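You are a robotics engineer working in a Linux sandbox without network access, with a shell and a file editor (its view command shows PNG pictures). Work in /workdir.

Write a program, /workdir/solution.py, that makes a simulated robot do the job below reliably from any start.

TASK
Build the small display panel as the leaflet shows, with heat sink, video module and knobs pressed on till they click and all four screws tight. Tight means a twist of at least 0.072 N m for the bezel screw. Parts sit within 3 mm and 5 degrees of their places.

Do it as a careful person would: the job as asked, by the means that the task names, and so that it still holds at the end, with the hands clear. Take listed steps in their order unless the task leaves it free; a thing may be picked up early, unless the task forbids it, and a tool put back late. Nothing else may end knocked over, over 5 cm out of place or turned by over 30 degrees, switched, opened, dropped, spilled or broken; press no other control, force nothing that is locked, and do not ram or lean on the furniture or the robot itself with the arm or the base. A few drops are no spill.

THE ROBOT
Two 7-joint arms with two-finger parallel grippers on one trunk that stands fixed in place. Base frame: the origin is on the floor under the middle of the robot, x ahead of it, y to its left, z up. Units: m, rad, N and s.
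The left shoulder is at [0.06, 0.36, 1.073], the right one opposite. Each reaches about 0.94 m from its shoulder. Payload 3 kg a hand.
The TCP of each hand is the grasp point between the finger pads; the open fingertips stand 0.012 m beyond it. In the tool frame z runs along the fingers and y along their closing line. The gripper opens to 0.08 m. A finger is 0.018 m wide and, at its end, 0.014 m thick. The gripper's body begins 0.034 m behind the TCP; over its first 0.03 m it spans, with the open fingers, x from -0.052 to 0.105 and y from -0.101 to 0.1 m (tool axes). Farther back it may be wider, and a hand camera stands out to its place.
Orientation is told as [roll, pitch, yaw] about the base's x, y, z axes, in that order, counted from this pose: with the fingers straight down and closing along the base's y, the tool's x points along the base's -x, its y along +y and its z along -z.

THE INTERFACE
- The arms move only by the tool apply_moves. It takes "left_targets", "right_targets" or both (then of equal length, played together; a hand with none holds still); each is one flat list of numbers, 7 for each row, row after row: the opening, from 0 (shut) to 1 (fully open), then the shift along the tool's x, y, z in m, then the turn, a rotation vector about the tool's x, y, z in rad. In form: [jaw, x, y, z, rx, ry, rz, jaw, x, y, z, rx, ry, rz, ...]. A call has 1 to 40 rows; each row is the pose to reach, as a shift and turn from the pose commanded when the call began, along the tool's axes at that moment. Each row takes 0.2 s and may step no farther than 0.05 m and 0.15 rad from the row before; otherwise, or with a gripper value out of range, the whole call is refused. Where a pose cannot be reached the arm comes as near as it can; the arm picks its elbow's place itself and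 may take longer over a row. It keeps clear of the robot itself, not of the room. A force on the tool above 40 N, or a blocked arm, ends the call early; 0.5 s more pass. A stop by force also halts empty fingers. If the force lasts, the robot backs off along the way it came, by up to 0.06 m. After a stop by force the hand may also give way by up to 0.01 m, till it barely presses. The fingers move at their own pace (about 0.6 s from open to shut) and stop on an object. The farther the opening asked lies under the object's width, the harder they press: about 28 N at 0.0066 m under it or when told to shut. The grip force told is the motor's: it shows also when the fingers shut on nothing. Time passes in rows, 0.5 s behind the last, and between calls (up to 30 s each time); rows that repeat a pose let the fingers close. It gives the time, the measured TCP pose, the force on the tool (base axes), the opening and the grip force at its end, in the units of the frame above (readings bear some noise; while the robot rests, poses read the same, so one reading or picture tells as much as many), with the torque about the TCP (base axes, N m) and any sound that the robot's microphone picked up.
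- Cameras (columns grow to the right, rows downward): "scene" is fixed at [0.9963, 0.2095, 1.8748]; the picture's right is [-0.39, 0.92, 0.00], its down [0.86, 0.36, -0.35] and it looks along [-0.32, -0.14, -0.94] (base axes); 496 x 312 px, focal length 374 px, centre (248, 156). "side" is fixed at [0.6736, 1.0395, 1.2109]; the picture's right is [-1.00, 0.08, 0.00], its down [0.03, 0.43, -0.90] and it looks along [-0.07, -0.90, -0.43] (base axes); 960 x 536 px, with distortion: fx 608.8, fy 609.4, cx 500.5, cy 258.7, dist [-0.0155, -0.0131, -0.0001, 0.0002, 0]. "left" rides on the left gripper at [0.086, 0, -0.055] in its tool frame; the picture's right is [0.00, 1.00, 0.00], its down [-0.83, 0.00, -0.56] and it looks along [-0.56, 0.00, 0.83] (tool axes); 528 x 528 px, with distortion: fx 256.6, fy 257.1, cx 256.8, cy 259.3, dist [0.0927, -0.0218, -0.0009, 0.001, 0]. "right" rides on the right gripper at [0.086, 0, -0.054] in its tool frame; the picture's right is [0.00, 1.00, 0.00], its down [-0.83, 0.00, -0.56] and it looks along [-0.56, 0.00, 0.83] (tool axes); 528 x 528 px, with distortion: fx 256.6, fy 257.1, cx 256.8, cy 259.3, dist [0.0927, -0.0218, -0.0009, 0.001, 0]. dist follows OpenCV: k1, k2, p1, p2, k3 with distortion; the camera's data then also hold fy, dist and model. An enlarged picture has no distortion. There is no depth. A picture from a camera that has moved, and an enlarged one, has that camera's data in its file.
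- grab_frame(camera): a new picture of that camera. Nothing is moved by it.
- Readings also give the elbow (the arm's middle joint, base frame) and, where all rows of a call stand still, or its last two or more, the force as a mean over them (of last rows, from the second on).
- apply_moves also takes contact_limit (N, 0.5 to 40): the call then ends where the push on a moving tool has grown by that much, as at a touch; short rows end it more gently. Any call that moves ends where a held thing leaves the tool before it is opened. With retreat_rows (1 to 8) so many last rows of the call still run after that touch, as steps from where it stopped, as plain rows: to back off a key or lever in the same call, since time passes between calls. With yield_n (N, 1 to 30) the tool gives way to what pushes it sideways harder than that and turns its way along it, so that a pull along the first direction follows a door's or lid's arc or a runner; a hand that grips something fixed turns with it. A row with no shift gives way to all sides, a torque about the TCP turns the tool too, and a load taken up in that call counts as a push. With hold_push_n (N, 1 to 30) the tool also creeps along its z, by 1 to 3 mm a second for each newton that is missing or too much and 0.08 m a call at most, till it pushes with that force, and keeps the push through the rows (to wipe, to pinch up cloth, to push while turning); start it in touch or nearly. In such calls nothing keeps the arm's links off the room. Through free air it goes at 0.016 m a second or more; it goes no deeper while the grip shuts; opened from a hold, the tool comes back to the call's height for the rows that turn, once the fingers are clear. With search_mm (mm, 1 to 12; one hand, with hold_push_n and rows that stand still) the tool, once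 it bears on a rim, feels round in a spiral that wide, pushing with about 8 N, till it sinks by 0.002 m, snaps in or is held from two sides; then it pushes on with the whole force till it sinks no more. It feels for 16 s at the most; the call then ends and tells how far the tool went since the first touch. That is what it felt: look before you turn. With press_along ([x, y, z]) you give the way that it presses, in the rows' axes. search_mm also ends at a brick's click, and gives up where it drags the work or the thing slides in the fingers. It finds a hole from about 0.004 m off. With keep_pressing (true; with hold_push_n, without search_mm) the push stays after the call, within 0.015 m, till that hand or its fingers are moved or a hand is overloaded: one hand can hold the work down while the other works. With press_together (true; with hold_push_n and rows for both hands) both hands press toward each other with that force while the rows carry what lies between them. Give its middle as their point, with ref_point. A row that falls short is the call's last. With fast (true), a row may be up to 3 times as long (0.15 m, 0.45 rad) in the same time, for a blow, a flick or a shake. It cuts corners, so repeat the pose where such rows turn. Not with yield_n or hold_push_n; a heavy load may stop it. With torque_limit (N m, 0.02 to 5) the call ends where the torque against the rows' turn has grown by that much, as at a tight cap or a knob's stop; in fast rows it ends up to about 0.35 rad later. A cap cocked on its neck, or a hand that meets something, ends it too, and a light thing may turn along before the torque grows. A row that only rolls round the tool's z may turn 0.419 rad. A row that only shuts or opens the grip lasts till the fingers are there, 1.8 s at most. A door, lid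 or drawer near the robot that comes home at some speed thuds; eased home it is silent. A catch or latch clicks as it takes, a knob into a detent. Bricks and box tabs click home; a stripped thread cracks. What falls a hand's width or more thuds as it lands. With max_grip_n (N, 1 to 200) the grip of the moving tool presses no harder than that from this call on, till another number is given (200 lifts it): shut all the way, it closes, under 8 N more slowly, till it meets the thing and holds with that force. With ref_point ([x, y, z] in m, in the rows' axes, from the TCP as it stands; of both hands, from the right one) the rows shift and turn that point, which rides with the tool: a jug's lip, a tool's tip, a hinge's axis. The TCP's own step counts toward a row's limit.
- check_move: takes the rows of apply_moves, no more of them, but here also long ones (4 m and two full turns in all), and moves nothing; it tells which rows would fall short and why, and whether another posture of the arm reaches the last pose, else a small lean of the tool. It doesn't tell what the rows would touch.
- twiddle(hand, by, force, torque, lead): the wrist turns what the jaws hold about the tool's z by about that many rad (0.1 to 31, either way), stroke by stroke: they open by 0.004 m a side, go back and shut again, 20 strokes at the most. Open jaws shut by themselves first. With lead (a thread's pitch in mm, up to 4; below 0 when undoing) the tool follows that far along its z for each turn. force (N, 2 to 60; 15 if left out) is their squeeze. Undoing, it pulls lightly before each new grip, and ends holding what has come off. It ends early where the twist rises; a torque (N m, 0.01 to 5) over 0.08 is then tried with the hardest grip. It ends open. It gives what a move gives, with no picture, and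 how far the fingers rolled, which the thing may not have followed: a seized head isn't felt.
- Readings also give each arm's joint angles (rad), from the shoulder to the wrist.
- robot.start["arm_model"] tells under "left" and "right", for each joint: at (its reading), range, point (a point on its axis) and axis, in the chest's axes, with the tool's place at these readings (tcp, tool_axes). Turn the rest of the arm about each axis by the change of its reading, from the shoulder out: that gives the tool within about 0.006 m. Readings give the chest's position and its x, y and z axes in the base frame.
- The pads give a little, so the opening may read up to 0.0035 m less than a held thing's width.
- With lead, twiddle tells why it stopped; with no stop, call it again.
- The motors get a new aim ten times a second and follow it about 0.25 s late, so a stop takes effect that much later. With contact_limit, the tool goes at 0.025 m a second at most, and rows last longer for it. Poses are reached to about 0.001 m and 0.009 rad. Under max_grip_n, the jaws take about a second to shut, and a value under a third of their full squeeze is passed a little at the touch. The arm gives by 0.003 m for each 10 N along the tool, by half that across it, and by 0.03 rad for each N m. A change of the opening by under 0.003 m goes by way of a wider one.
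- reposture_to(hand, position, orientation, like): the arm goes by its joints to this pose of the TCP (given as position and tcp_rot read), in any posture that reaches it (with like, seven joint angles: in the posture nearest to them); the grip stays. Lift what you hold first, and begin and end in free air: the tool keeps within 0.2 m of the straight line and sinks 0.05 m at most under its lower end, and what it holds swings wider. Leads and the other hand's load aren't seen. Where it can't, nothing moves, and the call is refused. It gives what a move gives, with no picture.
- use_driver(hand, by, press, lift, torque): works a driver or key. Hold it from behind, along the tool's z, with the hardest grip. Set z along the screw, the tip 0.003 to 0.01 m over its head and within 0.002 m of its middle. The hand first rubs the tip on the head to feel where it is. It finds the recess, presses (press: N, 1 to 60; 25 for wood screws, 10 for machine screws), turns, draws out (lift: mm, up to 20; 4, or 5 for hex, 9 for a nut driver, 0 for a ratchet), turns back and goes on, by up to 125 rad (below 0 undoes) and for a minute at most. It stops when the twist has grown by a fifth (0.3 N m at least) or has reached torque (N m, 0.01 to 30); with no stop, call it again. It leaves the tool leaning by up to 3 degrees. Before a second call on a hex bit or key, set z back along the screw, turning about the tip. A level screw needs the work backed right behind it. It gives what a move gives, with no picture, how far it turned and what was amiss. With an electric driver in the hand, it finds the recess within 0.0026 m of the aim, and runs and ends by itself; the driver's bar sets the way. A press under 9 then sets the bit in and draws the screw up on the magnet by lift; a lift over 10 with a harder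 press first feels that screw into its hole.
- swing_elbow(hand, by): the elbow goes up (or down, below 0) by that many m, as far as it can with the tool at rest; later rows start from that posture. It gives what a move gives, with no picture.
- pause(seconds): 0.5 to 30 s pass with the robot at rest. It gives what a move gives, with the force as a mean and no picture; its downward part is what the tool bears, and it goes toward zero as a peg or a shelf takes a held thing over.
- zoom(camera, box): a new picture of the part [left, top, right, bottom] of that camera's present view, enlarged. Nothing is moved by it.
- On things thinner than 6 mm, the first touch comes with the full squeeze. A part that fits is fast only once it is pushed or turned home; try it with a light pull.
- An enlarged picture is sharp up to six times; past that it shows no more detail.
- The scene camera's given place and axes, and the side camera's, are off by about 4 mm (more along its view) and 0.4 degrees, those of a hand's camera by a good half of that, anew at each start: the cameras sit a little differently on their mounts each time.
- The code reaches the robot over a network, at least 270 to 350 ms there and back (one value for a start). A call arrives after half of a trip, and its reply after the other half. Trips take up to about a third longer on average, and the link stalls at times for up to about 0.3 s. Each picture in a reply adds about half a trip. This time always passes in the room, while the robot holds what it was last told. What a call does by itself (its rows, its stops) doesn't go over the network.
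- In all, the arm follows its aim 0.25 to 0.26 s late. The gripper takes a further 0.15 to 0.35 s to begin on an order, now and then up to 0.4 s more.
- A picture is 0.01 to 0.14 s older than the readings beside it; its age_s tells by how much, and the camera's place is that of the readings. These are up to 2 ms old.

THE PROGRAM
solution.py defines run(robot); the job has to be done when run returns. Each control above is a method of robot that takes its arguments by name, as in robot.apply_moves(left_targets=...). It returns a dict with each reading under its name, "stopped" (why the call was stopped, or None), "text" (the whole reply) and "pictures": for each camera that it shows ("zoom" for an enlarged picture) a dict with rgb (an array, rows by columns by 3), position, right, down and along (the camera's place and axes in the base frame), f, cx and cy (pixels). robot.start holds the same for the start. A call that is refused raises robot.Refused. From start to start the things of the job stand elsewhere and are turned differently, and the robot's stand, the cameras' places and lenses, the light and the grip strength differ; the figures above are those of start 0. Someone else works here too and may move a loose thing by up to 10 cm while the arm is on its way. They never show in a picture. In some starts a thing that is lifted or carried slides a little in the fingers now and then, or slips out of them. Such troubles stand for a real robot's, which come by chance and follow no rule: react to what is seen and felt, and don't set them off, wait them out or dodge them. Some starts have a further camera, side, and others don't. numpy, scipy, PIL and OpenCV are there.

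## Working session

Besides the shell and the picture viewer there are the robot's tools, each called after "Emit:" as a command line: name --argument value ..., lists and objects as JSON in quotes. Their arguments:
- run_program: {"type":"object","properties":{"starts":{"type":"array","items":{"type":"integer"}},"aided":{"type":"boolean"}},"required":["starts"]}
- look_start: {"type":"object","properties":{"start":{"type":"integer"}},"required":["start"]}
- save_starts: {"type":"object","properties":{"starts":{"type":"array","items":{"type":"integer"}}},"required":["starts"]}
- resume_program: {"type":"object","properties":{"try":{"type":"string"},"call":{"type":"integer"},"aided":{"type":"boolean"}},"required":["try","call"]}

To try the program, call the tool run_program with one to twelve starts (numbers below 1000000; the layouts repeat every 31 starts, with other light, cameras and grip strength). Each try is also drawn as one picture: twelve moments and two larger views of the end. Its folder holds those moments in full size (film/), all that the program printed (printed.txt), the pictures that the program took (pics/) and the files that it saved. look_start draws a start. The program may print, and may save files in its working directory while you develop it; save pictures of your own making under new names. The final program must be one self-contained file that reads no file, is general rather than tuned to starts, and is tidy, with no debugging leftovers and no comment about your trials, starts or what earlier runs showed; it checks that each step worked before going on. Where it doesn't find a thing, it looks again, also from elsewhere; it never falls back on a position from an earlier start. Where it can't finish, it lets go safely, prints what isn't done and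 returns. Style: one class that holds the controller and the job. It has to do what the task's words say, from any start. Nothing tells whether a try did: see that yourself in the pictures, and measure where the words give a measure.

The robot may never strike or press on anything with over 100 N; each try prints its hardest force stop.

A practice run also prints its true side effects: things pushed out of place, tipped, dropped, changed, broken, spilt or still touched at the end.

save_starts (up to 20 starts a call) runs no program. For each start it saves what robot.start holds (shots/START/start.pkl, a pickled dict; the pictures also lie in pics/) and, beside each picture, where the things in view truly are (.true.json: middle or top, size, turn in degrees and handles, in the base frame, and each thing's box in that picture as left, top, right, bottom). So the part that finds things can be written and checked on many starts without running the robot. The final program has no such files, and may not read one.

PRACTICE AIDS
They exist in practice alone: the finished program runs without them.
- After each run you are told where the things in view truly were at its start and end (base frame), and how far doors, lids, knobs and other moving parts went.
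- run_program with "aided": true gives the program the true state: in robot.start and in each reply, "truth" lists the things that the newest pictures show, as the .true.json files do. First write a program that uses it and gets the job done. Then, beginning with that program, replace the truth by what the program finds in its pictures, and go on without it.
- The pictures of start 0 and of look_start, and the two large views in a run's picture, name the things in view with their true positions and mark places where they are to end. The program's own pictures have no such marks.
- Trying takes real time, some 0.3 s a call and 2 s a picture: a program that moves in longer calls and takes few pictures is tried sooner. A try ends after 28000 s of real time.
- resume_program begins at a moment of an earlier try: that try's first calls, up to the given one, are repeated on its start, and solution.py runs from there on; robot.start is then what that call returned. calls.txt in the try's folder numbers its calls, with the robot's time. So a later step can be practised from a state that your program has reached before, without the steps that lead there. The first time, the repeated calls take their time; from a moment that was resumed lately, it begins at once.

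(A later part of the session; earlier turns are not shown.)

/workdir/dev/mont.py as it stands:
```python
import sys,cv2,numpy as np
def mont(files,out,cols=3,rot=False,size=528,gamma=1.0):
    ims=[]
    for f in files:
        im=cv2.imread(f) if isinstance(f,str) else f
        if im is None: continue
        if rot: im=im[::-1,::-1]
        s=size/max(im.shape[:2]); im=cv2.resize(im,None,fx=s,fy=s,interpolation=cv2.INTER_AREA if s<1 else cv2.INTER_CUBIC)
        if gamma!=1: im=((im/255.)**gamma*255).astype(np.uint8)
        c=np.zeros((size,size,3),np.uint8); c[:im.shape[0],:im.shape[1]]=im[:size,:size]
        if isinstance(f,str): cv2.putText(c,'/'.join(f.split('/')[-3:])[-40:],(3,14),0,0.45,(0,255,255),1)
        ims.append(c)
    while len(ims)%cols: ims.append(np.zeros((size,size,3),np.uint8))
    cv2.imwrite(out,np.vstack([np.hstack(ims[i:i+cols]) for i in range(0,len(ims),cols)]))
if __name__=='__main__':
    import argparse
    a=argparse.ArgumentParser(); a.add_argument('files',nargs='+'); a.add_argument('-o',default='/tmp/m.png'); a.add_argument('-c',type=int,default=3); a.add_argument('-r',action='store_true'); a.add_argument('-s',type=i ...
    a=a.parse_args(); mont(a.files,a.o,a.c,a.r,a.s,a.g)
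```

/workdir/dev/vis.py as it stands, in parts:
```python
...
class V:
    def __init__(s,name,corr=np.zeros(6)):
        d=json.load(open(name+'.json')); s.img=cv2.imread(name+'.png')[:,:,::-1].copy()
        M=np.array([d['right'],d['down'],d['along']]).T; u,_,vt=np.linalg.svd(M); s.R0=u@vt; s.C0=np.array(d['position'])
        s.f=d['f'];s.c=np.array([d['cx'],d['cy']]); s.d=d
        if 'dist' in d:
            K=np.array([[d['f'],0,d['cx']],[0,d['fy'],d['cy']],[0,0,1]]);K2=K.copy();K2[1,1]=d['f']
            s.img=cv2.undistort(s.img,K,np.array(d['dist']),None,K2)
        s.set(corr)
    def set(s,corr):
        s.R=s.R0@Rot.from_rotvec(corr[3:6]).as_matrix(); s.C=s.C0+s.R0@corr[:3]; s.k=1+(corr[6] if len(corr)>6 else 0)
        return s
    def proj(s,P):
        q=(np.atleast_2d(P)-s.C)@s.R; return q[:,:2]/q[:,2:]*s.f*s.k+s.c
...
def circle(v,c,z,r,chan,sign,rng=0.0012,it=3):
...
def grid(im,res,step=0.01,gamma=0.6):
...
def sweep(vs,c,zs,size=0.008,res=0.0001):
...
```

View /tmp/m1.png

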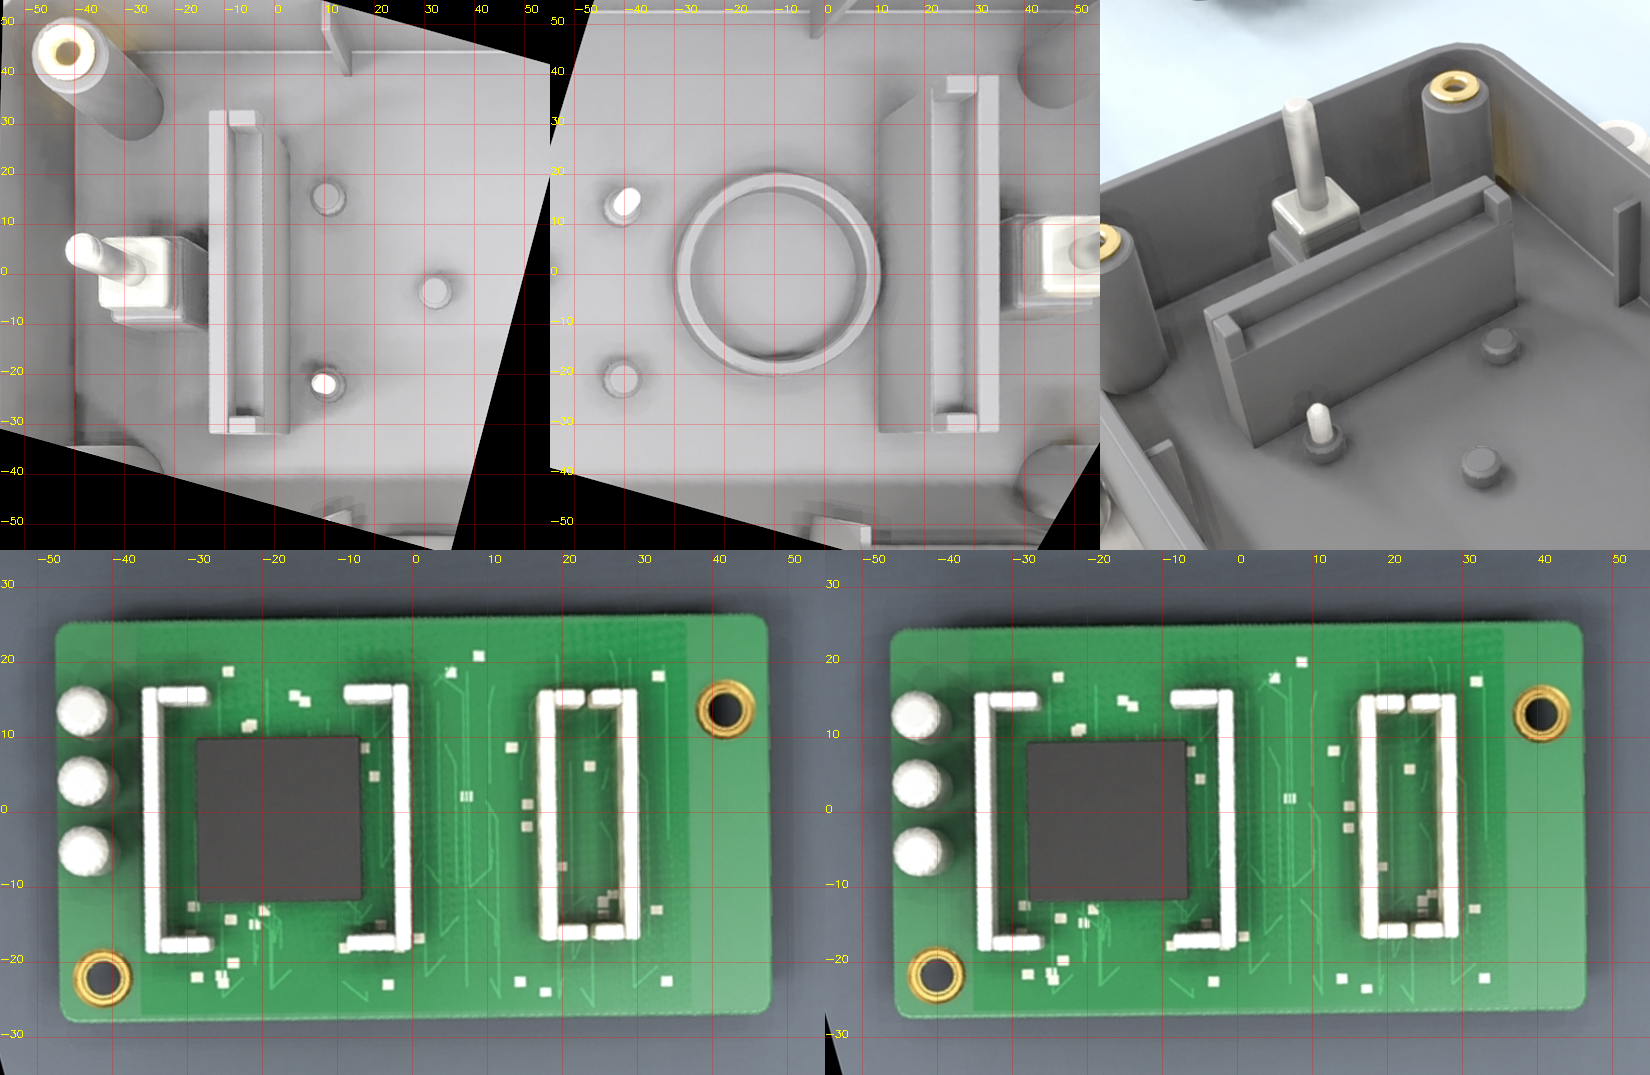

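```bash
cd /workdir/dev; cat >> vis.py <<'EOF'
def seg(a,b,n_out,w,n=14,m=0.08):
    a=np.array(a,float);b=np.array(b,float);t=np.linspace(m,1-m,n)[:,None]
    return np.c_[a+(b-a)*t,np.tile((b-a)/np.linalg.norm(b-a),(n,1)),np.tile(n_out,(n,1)),np.tile(w,(n,1))]
def circ(x,y,z,r,w,n=36,a0=0,a1=2*np.pi):
    t=np.linspace(a0,a1,n,endpoint=False);c,s=np.cos(t),np.sin(t);o=0*t
    return np.c_[x+r*c,y+r*s,z+o,-s,c,o,c,s,o,np.tile(w,(n,1))]
def rect(x,y,z,a,b,w,n=14,m=0.08):
    return np.vstack([seg([x+a,y-b,z],[x+a,y+b,z],[1,0,0],w,n,m),seg([x-a,y-b,z],[x-a,y+b,z],[-1,0,0],w,n,m),seg([x-a,y+b,z],[x+a,y+b,z],[0,1,0],w,n,m),seg([x-a,y-b,z],[x+a,y-b,z],[0,-1,0],w,n,m)])
LIGHT=np.array([-1,-1,-1])/3; DARK=-LIGHT; GOLD=np.array([-1,0,1.]); GREEN=np.array([.5,-1,.5]); BLUE=-GOLD
def pfit(vs,model,x0,ranges=(8,5,3,3),draw=None):
    """model(x)->(M in mm, (cx,cy,yaw))"""
    x=np.array(x0,float)
    def world(x):
        M,(cx,cy,yaw)=model(x); R=Rot.from_euler('z',yaw).as_matrix()
        return (M[:,:3]@R.T+[cx,cy,0])/1e3,M[:,3:6]@R.T,M[:,6:9]@R.T,M[:,9:]
    for L in ranges:
        P,T,N,Wt=world(x); ob=[]
        for v in vs:
            uv=v.proj(P);t=v.proj(P+T*1e-4)-uv;t/=np.linalg.norm(t,axis=1)[:,None];n=t[:,::-1]*[1,-1]
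            n*=np.sign((n*(v.proj(P+N*1e-4)-uv)).sum(1))[:,None]
            s=np.arange(-L-3,L+3.01,0.1);q=(uv[:,None]+n[:,None]*s[None,:,None]).astype(np.float32)
            pr=cv2.remap(v.img.astype(np.float32),q,None,cv2.INTER_CUBIC,borderMode=cv2.BORDER_REPLICATE)
            d=ndi.gaussian_filter1d(pr,8,axis=1,order=1)*10
            g=np.where(np.abs(Wt).sum(1)[:,None]>0,(d*Wt[:,None]).sum(2),np.linalg.norm(d,axis=2))*(np.abs(s)<=L)
            k=g.argmax(1); ob.append((uv+n*s[k][:,None],n,(g.max(1)>1.5)*1.0))
        def res(y):
            P=world(y)[0]; return np.concatenate([((v.proj(P)-o[0])*o[1]).sum(1)*o[2] for v,o in zip(vs,ob)]+[(y-x)*1e-2])
        r=least_squares(res,x,loss='cauchy',f_scale=L/6); x=r.x
    if draw is not None:
        for v in vs:
            im=cv2.resize(v.img[:,:,::-1],None,fx=2,fy=2)
            for p in v.proj(world(x)[0]): cv2.circle(im,tuple(int(round(a*2+.5)) for a in p),2,(0,0,255),-1)
            draw.append(im)
    return x,np.median(np.abs(r.fun)).round(2)
EOF
python3 - <<'EOF'
from vis import *
from mont import mont
np.set_printoptions(precision=2)
cal=np.load('cal0.npy'); D='/workdir/runs/005_start0/'
ha=[V(D+f'ha{i}',cal[0]) for i in range(4)];hb=[V(D+f'hb{i}',cal[0]) for i in range(4)]
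cz=[V(f'/workdir/runs/004_start0/cz_left{i}',cal[0]) for i in range(6)]
dr=[]
x,e=pfit(cz,lambda x:(np.vstack([circ(a*x[3],b*x[4],x[5],x[6],GOLD) for a in(-1,1) for b in(-1,1)]),(x[0],x[1],np.radians(x[2]))),[744.3,90.2,-89.8,109,42,792.5,5.5]);print('ins',x,e)
Hp=(x[0],x[1],np.radians(x[2]));Z=[0,0,0]
def W(x,y,c=Hp): return (np.array(c[:2])+np.array([x*np.cos(c[2])-y*np.sin(c[2]),x*np.sin(c[2])+y*np.cos(c[2])]))/1e3
print('rim',pfit(cz,lambda x:(rect(x[0],x[1],x[2],x[3],x[4],DARK,m=0.15),Hp),[0,0,793,125,58]))
for n,vs,p in(('ring',hb,(50.5,19)),('pad',hb,(20,-21)),('pad',ha,(-40,0)),('ledge',ha,(-78,30)),('ledge',ha,(-78,-30)),('pin',hb,(20,14)),('shaft',ha,(-101,0))):
    print(n,sweep(vs,W(*p),np.arange(0.755,0.82,0.00025),0.010))
print('ring',pfit(hb,lambda x:(np.vstack([circ(x[0],x[1],x[2],x[3],LIGHT),circ(x[0],x[1],x[2],x[4],DARK)]),Hp),[50.5,0,763.5,20.4,17.7],(4,3,3),draw=dr))
print('pad',pfit(hb,lambda x:(circ(x[0],x[1],x[2],x[3],LIGHT),Hp),[20,-21,762,2.8],(4,3,3)))
print('ledge',pfit(ha,lambda x:(np.vstack([seg([x[0],-28,x[1]],[x[0],28,x[1]],[1,0,0],LIGHT),seg([x[2],-28,x[1]],[x[2],28,x[1]],[-1,0,0],LIGHT),seg([x[3],-26,x[4]],[x[3],26,x[4]],[1,0,0],Z)]+[seg([-78,s*x[5],x[1]],[-73,s*x[5],x[1]],[0,-s,0],LIGHT) for s in(-1,1)]),Hp),[-79,786,-82.5,-72,781,29],(5,3,3),draw=dr))
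for vs,sx in((ha,-1),(hb,1)):
    print('pot',pfit(vs,lambda x:(rect(x[0],x[1],x[2],x[3],x[3],LIGHT,m=0.2),Hp),[sx*98,0,790,6.5],(8,5,3)))
    print('shaft',pfit(vs,lambda x:(circ(x[0],x[1],x[2],x[3],LIGHT),Hp),[sx*98,0,812,2.7],(8,5,3)))
bo=[V(D+f'bo{i}',cal[0]) for i in range(3)]
x,e=pfit(bo,lambda x:(np.vstack([circ(42,14,x[3],x[4],GOLD),circ(x[5],-21,x[3],x[4],GOLD),circ(42,14,x[3],x[6],-GOLD)]),(x[0],x[1],np.radians(x[2]))),[610.3,381,-97.5,755,4,-42,2.3],draw=dr);print('board',x,e)
Bp=(x[0],x[1],np.radians(x[2]))
print('outline',pfit(bo[:1],lambda y:(rect(y[0],y[1],x[3],y[2],y[3],GREEN),Bp),[0,0,48,27]))
print('chip',pfit(bo,lambda x:(rect(x[0],x[1],x[2],x[3],x[3],-GREEN),Bp),[-18,0,757,11]))
for n,p in(('sinksock',(-1,17)),('vidsock',(24,16)),('cap',(-44,5)),('smd',(33,19))): print(n,sweep(bo,W(*p,Bp),np.arange(0.75,0.77,0.0001),0.010))
for z in(760,761):
  print('sock',pfit(bo[:1],lambda x:(np.vstack([rect(x[0],x[1],z,x[2],x[3],[-1,0,0]),rect(x[0],x[1],z,x[4],x[5],[1,0,0])]),Bp),[-18,0,17.5,17.5,15.5,15.5],(4,3,3)),pfit(bo[:1],lambda x:(np.vstack([rect(x[0],x[1],z,x[2],x[3],[-1,0,0]),rect(x[0],x[1],z,x[4],x[5],[1,0,0])]),Bp),[23.3,0,6.5,16.5,4.5,14.5],(4,3,3))[0])
di=[V(D+f'di{i}',cal[0]) for i in range(3)]
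print('disp',pfit(di,lambda x:(rect(0,0,x[3],x[4],x[5],DARK),(x[0],x[1],np.radians(x[2]))),[690,371,-97.6,763,76,26],draw=dr))
be=[V(D+f'be{i}',cal[0]) for i in range(3)]+[V(D+f'bf{i}',cal[0]) for i in range(3)]
x,e=pfit(be,lambda x:(np.vstack([rect(0,0,x[3],x[4],x[5],LIGHT),rect(0,0,x[3],x[6],x[7],DARK)]),(x[0],x[1],np.radians(x[2]))),[830,459,-84,766,69,26,67,24],(12,8,5,3));print('trim',x,e)
Zp=(x[0],x[1],np.radians(x[2]))
print('bez',pfit(be,lambda x:(np.vstack([circ(a*x[0],b*x[1],x[2],x[3],Z) for a in(-1,1) for b in(-1,1)]+[circ(a*x[4],0,x[2],x[5],DARK) for a in(-1,1)]),Zp),[109,42,765,3,98,3.5],draw=dr))
vi=[V(D+f'vi{i}',cal[1]) for i in range(2)]+[V('/workdir/runs/003_start0/video',cal[1])]
print('vid',pfit(vi,lambda x:(rect(0,0,x[3],x[4],x[5],GOLD),(x[0],x[1],np.radians(x[2]))),[631,-30,-123,754,7.5,14],(16,10,5,3),draw=dr))
sp=[V(D+f'sp1',cal[1]),V('/workdir/runs/003_start0/speaker',cal[1])]
print('spk',pfit(sp,lambda x:(circ(0,0,x[2],x[3],DARK),(x[0],x[1],0)),[551,-69,754.5,15.3],(16,10,5,3),draw=dr))
mont([dr[i] for i in(0,5,6,8,11,17,20,23)],'/tmp/m1.png',4,size=450,gamma=0.7)
EOF
```

```text
ins [744.39  90.14 -89.73 109.07  42.05 792.35   5.52] 0.2
rim (array([  0.04,   0.43, 792.75, 124.99,  57.59]), np.float64(0.26))
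ring (np.float64(0.7632499999999991), np.float64(0.6991926863842618))
pad (np.float64(0.7617499999999993), np.float64(0.5175257827354399))
pad (np.float64(0.7612499999999993), np.float64(0.5432224359247044))
ledge (np.float64(0.7887499999999963), np.float64(0.7475363221217093))
ledge (np.float64(0.7887499999999963), np.float64(0.7404412124929675))
pin (np.float64(0.7687499999999985), np.float64(0.44830752268633667))
shaft (np.float64(0.7874999999999964), np.float64(0.5763646157007046))
ring (array([ 51.06,   0.36, 762.98,  20.4 ,  17.66]), np.float64(0.5))
pad (array([ 20.11, -20.67, 761.91,   2.72]), np.float64(0.31))
ledge (array([-79.87, 785.13, -83.48, -73.31, 782.31,  28.29]), np.float64(0.36))
pot (array([-98.17,   0.63, 786.91,   6.87]), np.float64(0.4))
shaft (array([-98.33,   0.66, 810.89,   3.17]), np.float64(0.77))
pot (array([ 98.27,   0.5 , 787.26,   7.02]), np.float64(0.29))
shaft (array([ 98.23,   0.38, 811.45,   3.21]), np.float64(0.69))
board [610.46 380.56 -97.22 753.92   4.01 -42.47   2.22] 0.4
outline (array([-0.33, -0.25, 48.06, 27.  ]), np.float64(0.1))
chip (array([-18.33,  -0.04, 755.21,  11.14]), np.float64(0.21))
sinksock (np.float64(0.7583999999999991), np.float64(0.8161392262424012))
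vidsock (np.float64(0.7584999999999991), np.float64(0.7873145801048885))
cap (np.float64(0.7617999999999987), np.float64(0.818575391512298))
smd (np.float64(0.7538999999999996), np.float64(0.6207545952591087))
sock (array([-18.23,  -0.27,  17.35,  17.32,  15.33,  14.8 ]), np.float64(0.09)) [22.47 -0.33  6.52 16.31  4.31 14.25]
sock (array([-18.13,  -0.3 ,  17.25,  17.22,  15.23,  15.24]), np.float64(0.1)) [22.34 -0.38  6.49 16.22  4.28 14.17]
disp (array([690.22, 370.61, -97.22, 761.29,  76.47,  26.16]), np.float64(0.29))
trim [829.12 458.84 -83.82 765.29  69.39  27.52  74.59  25.54] 0.18
bez (array([109.05,  42.  , 765.21,   3.26,  98.09,   3.49]), np.float64(0.31))
vid (array([ 630.76,  -30.02, -122.32,  754.05,    8.  ,   13.01]), np.float64(0.38))
spk (array([550.45, -69.21, 754.71,  15.38]), np.float64(0.23))
```

View /tmp/m1.png

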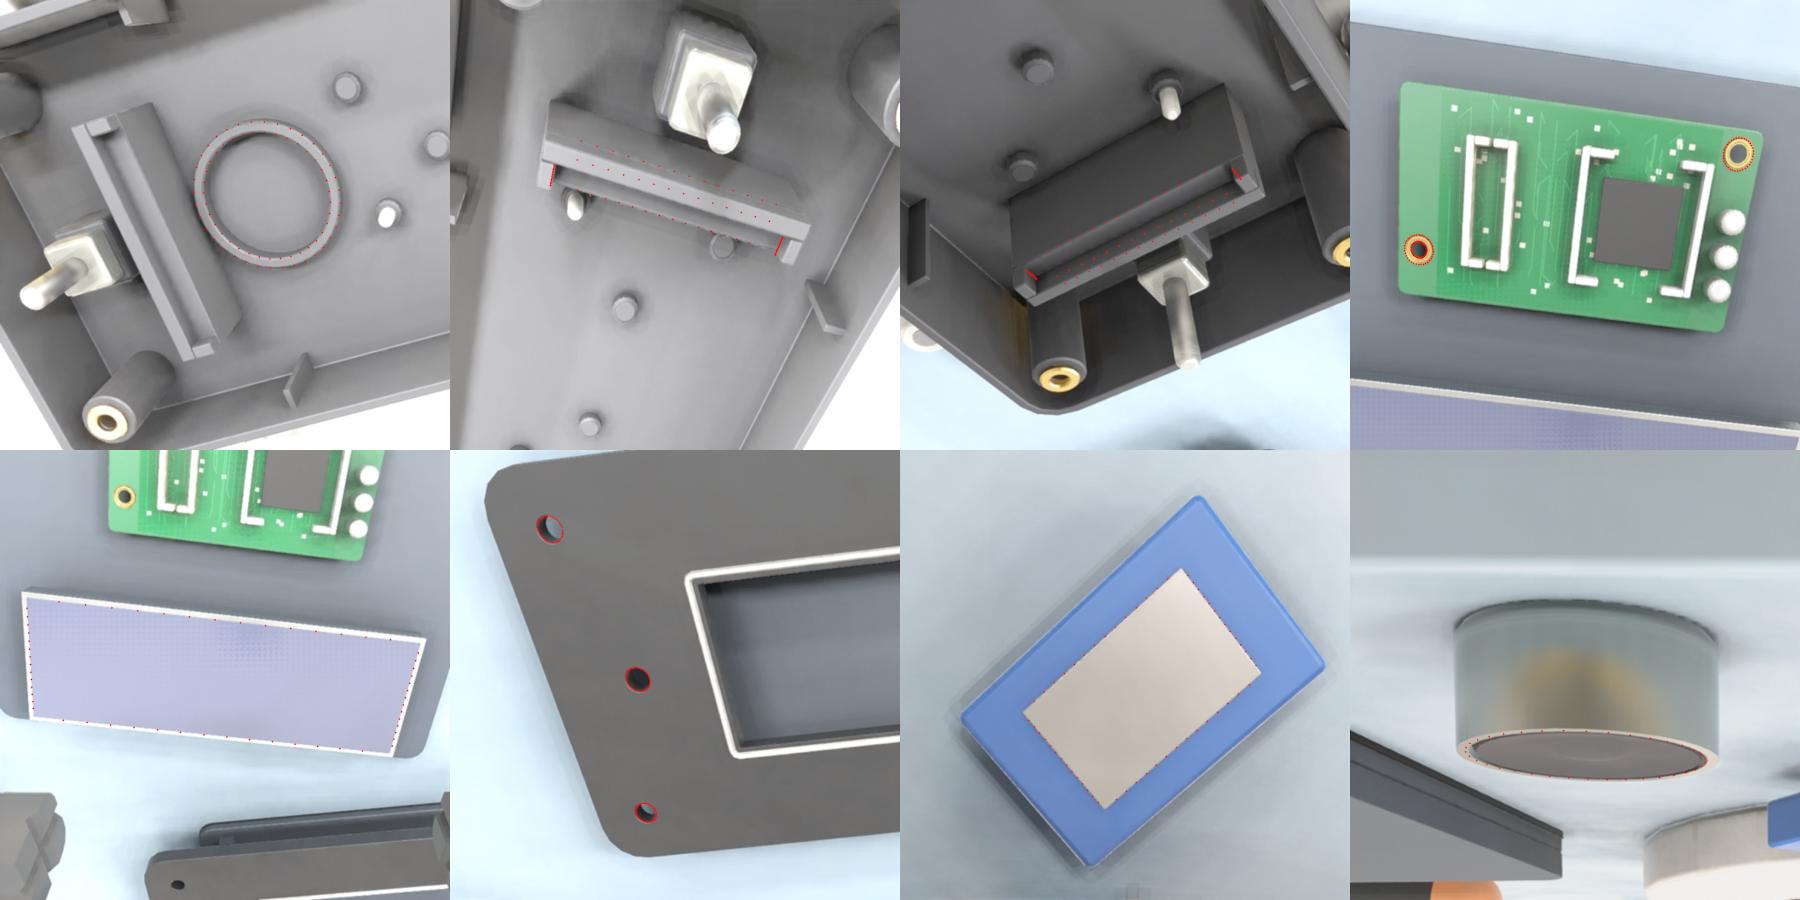

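```bash
cd /workdir/dev; python3 - <<'EOF'
from vis import *
def cmp(a,b):
    # warp high zoom b into a's pixel grid
    A,Bv=V(a),V(b); k=A.f/Bv.f
    M=np.array([[k,0,A.c[0]-k*Bv.c[0]],[0,k,A.c[1]-k*Bv.c[1]]])
    g=cv2.GaussianBlur(Bv.img.astype(np.float32).mean(2),(0,0),0.5/k)
    w=cv2.warpAffine(g,M,A.img.shape[1::-1],flags=cv2.INTER_CUBIC); m=cv2.erode((cv2.warpAffine(np.ones_like(g),M,A.img.shape[1::-1])>0.99).astype(np.uint8),np.ones((9,9)))
    ys,xs=np.nonzero(m); sl=np.s_[ys.min():ys.max(),xs.min():xs.max()]
    W=np.eye(2,3,dtype=np.float32)
    _,W=cv2.findTransformECC(w[sl],A.img.astype(np.float32).mean(2)[sl],W,cv2.MOTION_AFFINE,(3,200,1e-7),None,3)
    c=np.array(w[sl].shape[::-1])/2
    print(a.split('/')[-1],b.split('/')[-1],'k',round(k,3),'at',np.array([xs.mean(),ys.mean()]).round(),'shift',W[:,:2]@c+W[:,2]-c,'pred',round(-0.5+0.5*k,3),W[:,:2].ravel())
D='/workdir/runs/003_start0/'
for a,b in(('hous','hous_z'),('hous','hous_z1'),('hous_z','hous_z1'),('hous_z','hous_z2'),('rest','board'),('rest','bezel'),('small','knob'),('small','sink'),('spb','knob'),('small2','video'),('small2','speaker')): cmp(D+a,D+b)
D='/workdir/runs/005_start0/'
for i in range(3): cmp(D+f'be{i}',D+f'bf{i}')
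EOF
```

```text
hous hous_z k 0.494 at [246. 202.] shift [-0.1469 -0.0477] pred -0.253 [ 0.9988 -0.0004 -0.0006  0.9991]
hous hous_z1 k 0.268 at [303. 200.] shift [-0.1954 -0.2938] pred -0.366 [ 0.9965 -0.0019  0.0014  0.9973]
hous_z hous_z1 k 0.543 at [378. 259.] shift [-0.0918 -0.3675] pred -0.228 [ 0.999  -0.0003 -0.0001  1.0005]
hous_z hous_z2 k 0.536 at [150. 258.] shift [-0.2405 -0.3471] pred -0.232 [0.9993 0.0006 0.0006 1.0001]
rest board k 0.259 at [259. 160.] shift [-0.2595 -0.2977] pred -0.37 [ 1.0011  0.0008 -0.0004  1.0038]
rest bezel k 0.457 at [324. 364.] shift [-0.2061 -0.2842] pred -0.272 [ 0.9994 -0.0012 -0.0019  0.9995]
small knob k 0.143 at [271. 271.] shift [-0.5212 -0.059 ] pred -0.428 [ 1.0074  0.0094 -0.012   1.0037]
small sink k 0.194 at [302. 106.] shift [-0.638  -0.3676] pred -0.403 [ 1.0045 -0.003  -0.0011  1.0045]
spb knob k 0.269 at [144. 336.] shift [-0.4981 -0.1914] pred -0.366 [ 1.0032  0.007  -0.0092  1.0024]
small2 video k 0.153 at [278. 225.] shift [-0.188  -0.4421] pred -0.424 [ 1.0327  0.0038 -0.0097  1.0099]
small2 speaker k 0.186 at [228. 122.] shift [ 0.2089 -0.0779] pred -0.407 [ 0.9948 -0.0022 -0.0037  1.0038]
be0 bf0 k 0.458 at [111. 272.] shift [-0.1568 -0.1173] pred -0.271 [0.9986 0.0006 0.0001 0.9995]
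be1 bf1 k 0.384 at [229. 365.] shift [-0.1946 -0.3505] pred -0.308 [ 0.9991  0.0003 -0.0009  0.9977]
be2 bf2 k 0.455 at [111. 266.] shift [-0.3493 -0.3084] pred -0.273 [0.9989 0.0014 0.0007 0.9983]
```

```bash
cd /workdir/dev; sed -i "s/d=json.load(open(name+'.json')); /d=json.load(open(name+'.json')); d['cx']-=.5; d['cy']-=.5; /" vis.py; python3 cal0.py | sed -n 5,20p; python3 - <<'EOF'
from vis import *
from mont import mont
np.set_printoptions(precision=2)
cal=np.load('cal0.npy'); D='/workdir/runs/005_start0/'
ha=[V(D+f'ha{i}',cal[0]) for i in range(4)];hb=[V(D+f'hb{i}',cal[0]) for i in range(4)]
cz=[V(f'/workdir/runs/004_start0/cz_left{i}',cal[0]) for i in range(6)]
dr=[]
x,e=pfit(cz,lambda x:(np.vstack([circ(a*x[3],b*x[4],x[5],x[6],GOLD) for a in(-1,1) for b in(-1,1)]),(x[0],x[1],np.radians(x[2]))),[744.3,90.2,-89.8,109,42,792.5,5.5]);print('ins',x,e)
Hp=(x[0],x[1],np.radians(x[2]));Z=[0,0,0]
def W(x,y,c=Hp): return (np.array(c[:2])+np.array([x*np.cos(c[2])-y*np.sin(c[2]),x*np.sin(c[2])+y*np.cos(c[2])]))/1e3
print('rim',pfit(cz,lambda x:(rect(x[0],x[1],x[2],x[3],x[4],DARK,m=0.15),Hp),[0,0,793,125,58]))
print('ring',pfit(hb,lambda x:(np.vstack([circ(x[0],x[1],x[2],x[3],LIGHT),circ(x[0],x[1],x[2],x[4],DARK)]),Hp),[50.5,0,763.5,20.4,17.7],(4,3,3)))
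print('pad',pfit(hb,lambda x:(circ(x[0],x[1],x[2],x[3],LIGHT),Hp),[20,-21,762,2.8],(4,3,3)))
print('pad',pfit(ha,lambda x:(circ(x[0],x[1],x[2],x[3],LIGHT),Hp),[-40,0,762,2.8],(4,3,3)))
print('ledge',pfit(ha,lambda x:(np.vstack([seg([x[0],-28,x[1]],[x[0],28,x[1]],[1,0,0],LIGHT),seg([x[2],-28,x[1]],[x[2],28,x[1]],[-1,0,0],LIGHT),seg([x[3],-26,x[4]],[x[3],26,x[4]],[1,0,0],Z)]+[seg([-78,s*x[5],x[1]],[-73,s*x[5],x[1]],[0,-s,0],LIGHT) for s in(-1,1)]),Hp),[-78.6,789,-82,-72,783.5,28.6],(5,3,3),draw=dr))
for vs,sx in((ha,-1),(hb,1)):
    print('pot',pfit(vs,lambda x:(rect(x[0],x[1],x[2],x[3],x[3],LIGHT,m=0.2),Hp),[sx*98,0,790,6.5],(8,5,3)))
bo=[V(D+f'bo{i}',cal[0]) for i in range(3)]
x,e=pfit(bo,lambda x:(np.vstack([circ(42,14,x[3],x[4],GOLD),circ(-42,-21,x[3],x[4],GOLD),circ(42,14,x[3],x[5],-GOLD)]),(x[0],x[1],np.radians(x[2]))),[610.3,381,-97.5,755,4,2.3]);print('board',x,e)
Bp=(x[0],x[1],np.radians(x[2]))
print('outline',pfit(bo[:1],lambda y:(rect(y[0],y[1],x[3],y[2],y[3],GREEN),Bp),[0,0,48,27]))
print('chip',pfit(bo,lambda x:(rect(x[0],x[1],x[2],x[3],x[3],-GREEN),Bp),[-18,0,757,11]))
for n,p in(('sinksock',(-1,17)),('vidsock',(24,16)),('cap',(-44,5)),('smd',(33,19))): print(n,sweep(bo,W(*p,Bp),np.arange(0.75,0.77,0.0001),0.010))
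for z in(x[3]+4.6,):
  print('sock',pfit(bo[:1],lambda x:(np.vstack([rect(x[0],x[1],z,x[2],x[3],[-1,0,0]),rect(x[0],x[1],z,x[4],x[5],[1,0,0])]),Bp),[-18,0,17.5,17.5,15.5,15.5],(4,3,3)),pfit(bo[:1],lambda x:(np.vstack([rect(x[0],x[1],z,x[2],x[3],[-1,0,0]),rect(x[0],x[1],z,x[4],x[5],[1,0,0])]),Bp),[23.3,0,6.5,16.5,4.5,14.5],(4,3,3))[0])
di=[V(D+f'di{i}',cal[0]) for i in range(3)]
print('disp',pfit(di,lambda x:(rect(0,0,x[3],x[4],x[5],DARK),(x[0],x[1],np.radians(x[2]))),[690,371,-97.6,763,76,26]))
be=[V(D+f'be{i}',cal[0]) for i in range(3)]+[V(D+f'bf{i}',cal[0]) for i in range(3)]
x,e=pfit(be,lambda x:(np.vstack([rect(0,0,x[3],x[4],x[5],LIGHT),rect(0,0,x[3],x[6],x[7],DARK)]),(x[0],x[1],np.radians(x[2]))),[829.3,459,-83.8,766,69.5,27.5,67.5,25.5],(5,3,3));print('trim',x,e)
Zp=(x[0],x[1],np.radians(x[2]))
print('bez',pfit(be,lambda x:(np.vstack([circ(a*x[0],b*x[1],x[2],x[3],Z) for a in(-1,1) for b in(-1,1)]+[circ(a*x[4],0,x[2],x[5],DARK) for a in(-1,1)]),Zp),[109,42,765,3,98,3.5]))
# gripper in tool frame, seen by right cam
def side(v,p,R,ax,size,res,zc,off):
    n=int(size/res);a,b=np.meshgrid((np.arange(n)-(n-1)/2)*res,(np.arange(n)-(n-1)/2)*res+zc)
    P=p+a[...,None]*R[:,ax]+b[...,None]*R[:,2]+off*R[:,1-ax]
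    return grid(cv2.remap(v.img,v.proj(P.reshape(-1,3)).reshape(n,n,2).astype(np.float32),None,cv2.INTER_CUBIC),res,0.005 if size<0.1 else 0.02,1)
Ra=np.array([[-1,.002,0],[.002,1,-.002],[0,-.002,-1]]);Rb=np.array([[-.0018,1,.002],[1,.0018,.003],[.003,.002,-1]])
dr=dr[1:3]+[side(V(D+'ga1',cal[1]),np.array([0.5492, 0.0516, 0.9201]),Ra,0,0.06,0.0001,-0.01,-0.026),side(V(D+'ga0',cal[1]),np.array([0.5492, 0.0516, 0.9201]),Ra,0,0.24,0.0004,-0.04,-0.01),side(V(D+'gb1',cal[1]),np.array([0.5515, 0.0487, 0.9196]),Rb,1,0.08,0.08/600,-0.01,-0.009),side(V(D+'ga0',cal[1]),np.array([0.5492, 0.0516, 0.9201]),Ra,0,0.24,0.0004,-0.04,-0.095)]
mont(dr,'/tmp/m1.png',3,size=600,gamma=0.7)
EOF
```

```text
[[702.4999 -19.7346 792.8591]
 [701.3061 199.5429 792.5238]
 [787.0305 -19.3853 792.7549]
 [786.0177 200.2284 792.1464]] 
 [[ 0.3877 -0.6805  1.6663 -0.5496  3.0335 -0.2654 -6.9828]
 [-1.9933 -2.1102 -0.9761  2.8952  2.1708  0.5374  0.6841]] 
sd [0.295  0.3399 0.2205] [[0.2744 0.3304 0.4247 0.7661 0.6836 2.0672 2.7356]
 [0.4715 0.5187 0.9423 1.4679 1.6625 1.7627 2.701 ]] 0.2717261401223944 3.7488871625965343
[[702.8486 -19.0004 792.9752]
 [701.6124 198.9175 792.5863]
 [786.8154 -18.6064 792.8464]
 [785.807  199.5214 792.2497]] 
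 [[ 0.3407 -0.8898  1.6633  0.2067  3.2064 -0.2064]
 [-2.1218 -2.4807  1.0645  3.1433  2.6429  0.6589]] 
sd [0.2531 0.2174 0.2263] [[0.2849 0.3299 0.4458 0.6983 0.7083 2.1705]
 [0.4899 0.4649 0.4956 1.2915 1.7395 1.8501]] 0.2857774178150301 3.7488871625965343
ins [744.4   90.11 -89.66 109.12  42.08 792.36   5.52] 0.2
rim (array([  0.05,   0.41, 792.81, 125.04,  57.64]), np.float64(0.26))
ring (array([ 51.13,   0.28, 762.88,  20.46,  17.67]), np.float64(0.48))
pad (array([ 20.11, -20.84, 761.82,   2.72]), np.float64(0.3))
pad (array([-40.04,   0.37, 761.55,   2.69]), np.float64(0.3))
ledge (array([-79.05, 788.62, -82.6 , -73.36, 782.14,  28.5 ]), np.float64(0.44))
pot (array([-98.24,   0.53, 786.56,   6.86]), np.float64(0.4))
pot (array([ 98.43,   0.34, 787.17,   7.03]), np.float64(0.36))
board [610.46 380.63 -97.39 754.05   3.97   2.23] 0.6
outline (array([-0.15, -0.33, 48.05, 27.  ]), np.float64(0.2))
chip (array([-18.22,  -0.21, 755.04,  11.15]), np.float64(0.31))
sinksock (np.float64(0.7581999999999991), np.float64(0.7680196822704762))
vidsock (np.float64(0.7582999999999991), np.float64(0.7190349221314167))
cap (np.float64(0.7616999999999987), np.float64(0.7676394336130486))
smd (np.float64(0.7536999999999996), np.float64(0.5818712664310085))
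sock (array([-18.19,  -0.36,  17.49,  17.47,  15.44,  15.43]), np.float64(0.13)) [22.86 -0.26  6.57 16.45  4.36 14.38]
disp (array([690.24, 370.63, -97.11, 761.2 ,  76.56,  26.17]), np.float64(0.21))
trim [829.07 458.73 -83.83 765.31  69.49  27.53  72.79  25.54] 0.18
bez (array([109.18,  42.04, 765.16,   3.26,  98.16,   3.49]), np.float64(0.32))
```

View /tmp/m1.png

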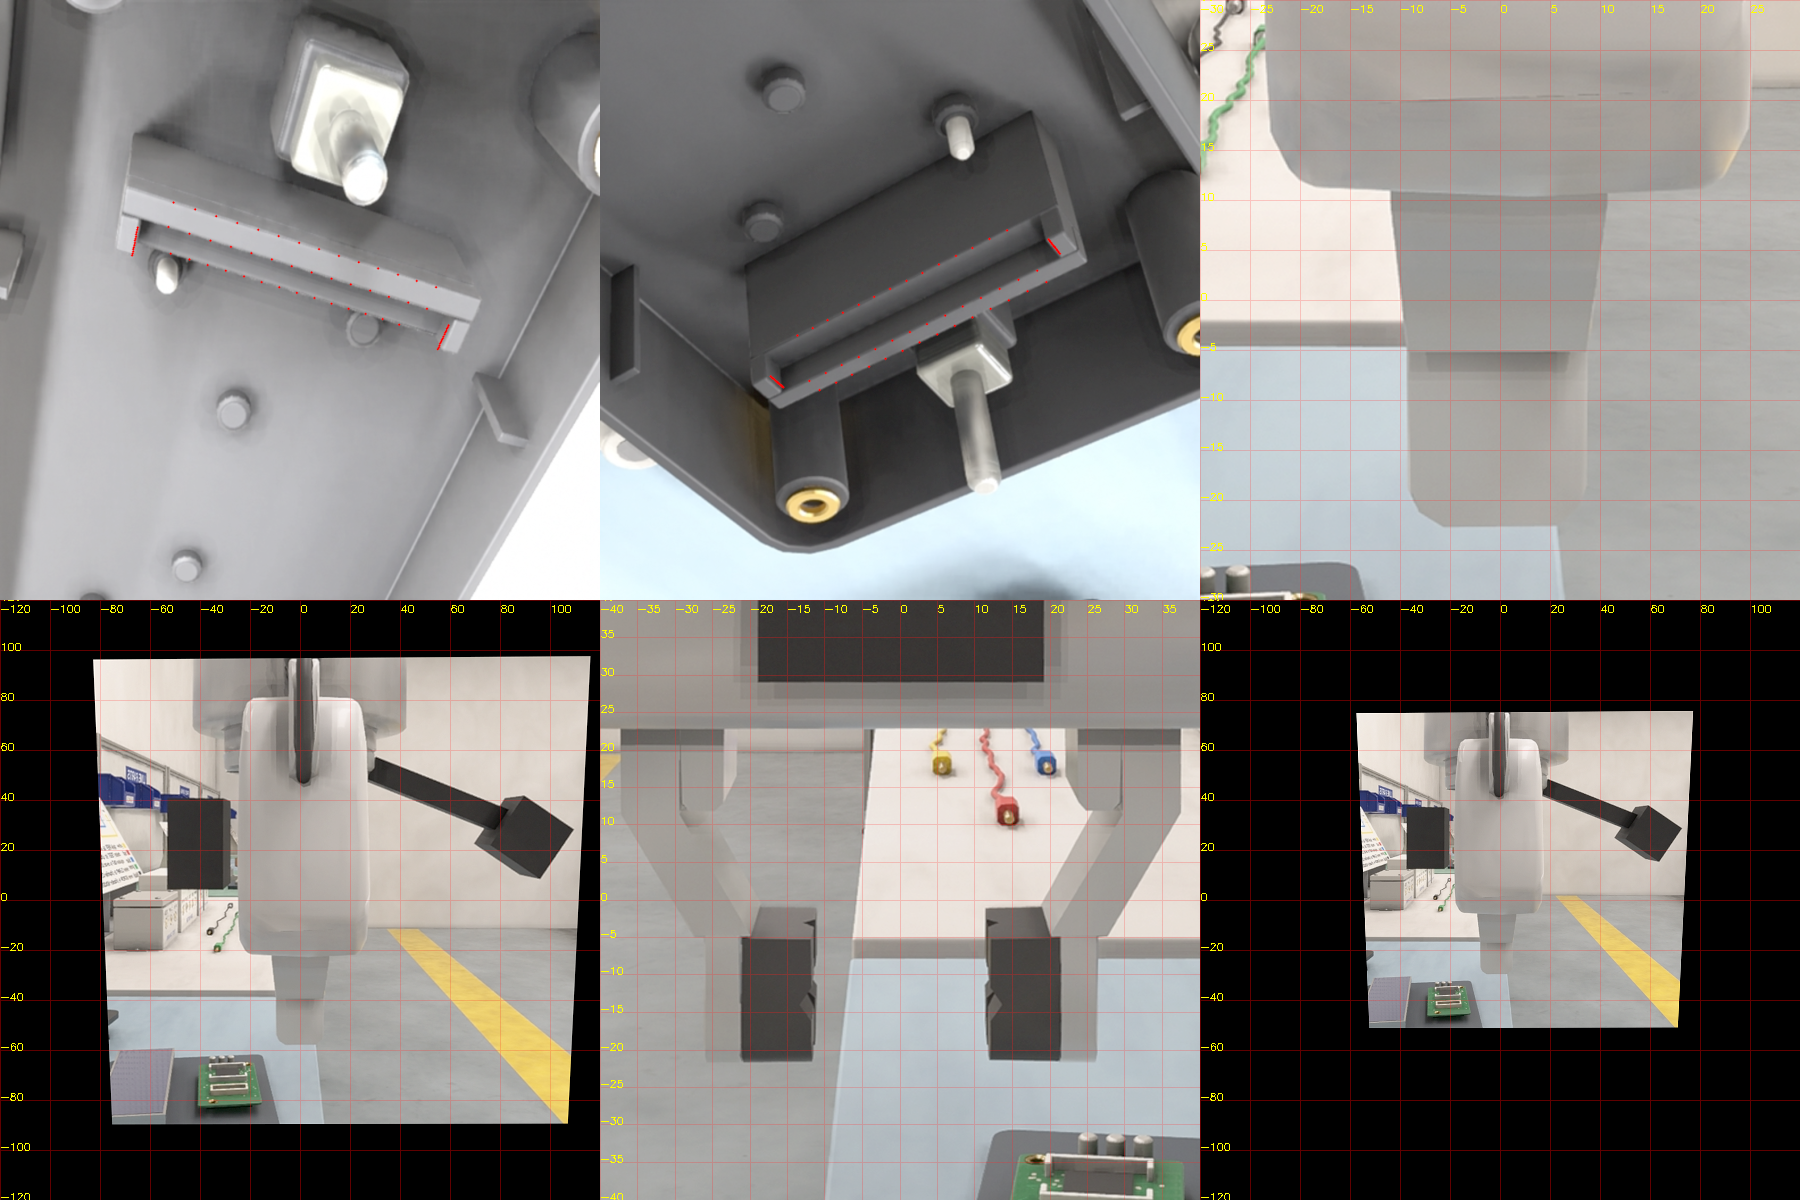

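```bash
cd /workdir/dev; cat > ba.py <<'EOF'
from vis import *
np.set_printoptions(precision=2)
cal=np.load('cal0.npy'); D='/workdir/runs/005_start0/'
def proj(s,P):
    q=(np.atleast_2d(P)-s.C)@s.R; a=q[:,:2]/q[:,2:]; e=s.e
    return (a*(1+e[3]*(a*a).sum(1))[:,None]*[1+e[0],1+e[0]+e[4]]+e[1:3])*s.f+s.c
V.proj=proj; V.e=np.zeros(5)
L=lambda n,k:[V(D+f'{n}{i}',cal[0]) for i in range(k)]
cz=[V(f'/workdir/runs/004_start0/cz_left{i}',cal[0]) for i in range(6)]
Z=[0,0,0]
def hm(x,c):
    M=np.vstack([circ(a*109,b*42,x[0],5.5,GOLD) for a in(-1,1) for b in(-1,1)])
    M[((c-M[:,:3])*M[:,6:9]).sum(1)>0,2]+=x[1]
    Rm=rect(0,0,0,125,58,DARK,30,0.15); Rm=Rm[((c-Rm[:,:3])*Rm[:,6:9]).sum(1)<0]
    return np.vstack([M,Rm,circ(x[2],0,x[3],20.45,LIGHT),circ(x[2],0,x[3],17.65,DARK)])
def bm(x,c):
    Rm=rect(0,0,0,48,27,GREEN,30,0.1); Rm=Rm[((c-Rm[:,:3])*Rm[:,6:9]).sum(1)<0]
    return np.vstack([circ(42,14,x[0],4,GOLD),circ(-42,-21,x[0],4,GOLD),Rm])
G=[(cz+L('ha',4)+L('hb',4),hm,[744.8,90.1,793,-89.7,0,-1,51,-30]),(L('bo',3)+L('di',3),bm,[610.4,380.6,754,-97.3,0]),
(L('di',3)+L('bo',3),lambda x,c:rect(0,0,0,x[0],x[1],DARK,30),[690.2,370.6,761.2,-97.1,76.5,26.1]),
(L('be',3)+L('bf',3),lambda x,c:np.vstack([circ(a*109,b*42,0,3.25,Z) for a in(-1,1) for b in(-1,1)]+[circ(a*98,0,0,3.5,DARK) for a in(-1,1)]),[829.1,458.7,765.2,-83.8])]
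def run(free,extra=False):
    xs=[np.array(g[2],float) for g in G]; cut=np.cumsum([len(x) for x in xs]); x=np.concatenate(xs+[cal[0]*1e3,np.zeros(5)])
    cs={}
    def world(x):
        ps=np.split(x,cut); out=[]
        for gi,(g,p) in enumerate(zip(G,ps)):
            R=Rot.from_euler('z',p[3],degrees=True).as_matrix()
            for vi,v in enumerate(g[0]):
                v.set(ps[-1][:6]/1e3); v.e=ps[-1][6:]/1e3*free
                c=cs.setdefault((gi,vi),(v.C*1e3-p[:3])@R); M=g[1](p[4:],c) 
                out.append((v,(M[:,:3]@R.T+p[:3])/1e3,M[:,3:6]@R.T,M[:,6:9]@R.T,M[:,9:]))
        return out
    for Ln in(5,3,3):
        ob=[]
        for v,P,T,N,Wt in world(x):
            uv=v.proj(P);t=v.proj(P+T*1e-4)-uv;t/=np.linalg.norm(t,axis=1)[:,None];n=t[:,::-1]*[1,-1]
            n*=np.sign((n*(v.proj(P+N*1e-4)-uv)).sum(1))[:,None]
            s=np.arange(-Ln-3,Ln+3.01,0.1);q=(uv[:,None]+n[:,None]*s[None,:,None]).astype(np.float32)
            pr=cv2.remap(v.img.astype(np.float32),q,None,cv2.INTER_CUBIC,borderMode=cv2.BORDER_REPLICATE)
            d=ndi.gaussian_filter1d(pr,8,axis=1,order=1)*10
            g=np.where(np.abs(Wt).sum(1)[:,None]>0,(d*Wt[:,None]).sum(2),np.linalg.norm(d,axis=2))*(np.abs(s)<=Ln)
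            k=g.argmax(1); ob.append((uv+n*s[k][:,None],n,((g.max(1)>3)&(uv.min(1)>5)&(uv.max(1)<522))))
        def res(y): return np.concatenate([((w[0].proj(w[1])-o[0])*o[1]).sum(1)[o[2]] for w,o in zip(world(y),ob)]+[(y-x)*1e-2])
        r=least_squares(res,x,loss='cauchy',f_scale=0.5); x=r.x
    print('free',free,'med',np.median(np.abs(r.fun)).round(3),r.cost.round(1))
    for p in np.split(x,cut): print('   ',p)
for f in([0,0,0,0,0],[1,0,0,0,0],[1,1,1,0,0],[1,1,1,1,1]): run(np.array(f))
EOF
python3 ba.py
```

```text
free [0 0 0 0 0] med 0.296 317.1
    [744.66  90.06 792.85 -89.82   0.1   -0.86  50.87 -29.47]
    [610.56 380.86 753.92 -97.37   0.69]
    [690.15 370.49 761.68 -97.35  76.22  26.1 ]
    [829.24 458.73 765.31 -83.92]
    [ 0.6  -0.32  2.04  1.53  1.69  2.16  0.    0.    0.    0.    0.  ]
free [1 0 0 0 0] med 0.297 316.7
    [744.65  90.05 792.87 -89.82   0.1   -0.86  50.86 -29.49]
    [610.57 380.86 753.87 -97.36   0.74]
    [690.12 370.51 761.71 -97.35  76.19  26.09]
    [829.22 458.72 765.32 -83.91]
    [ 0.61 -0.39  2.3   1.29  1.73  2.   -1.25  0.    0.    0.    0.  ]
free [1 1 1 0 0] med 0.297 314.8
    [744.65  90.02 792.88 -89.82   0.1   -0.88  50.84 -29.51]
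    [610.57 380.86 753.88 -97.37   0.73]
    [690.1  370.47 761.74 -97.34  76.19  26.08]
    [829.23 458.69 765.31 -83.92]
    [ 0.62 -0.4   2.35  1.65  0.7   1.91 -1.32 -1.02 -0.41  0.    0.  ]
free [1 1 1 1 1] med 0.298 307.1
    [744.69  90.02 792.88 -89.83   0.12  -0.86  50.84 -29.43]
    [610.59 380.85 753.85 -97.37   0.8 ]
    [690.11 370.43 761.68 -97.34  76.23  26.09]
    [829.27 458.69 765.38 -83.93]
    [ 0.58 -0.58  2.52  1.63  0.27  1.97 -1.61 -1.62 -0.92 -2.34  1.71]
```

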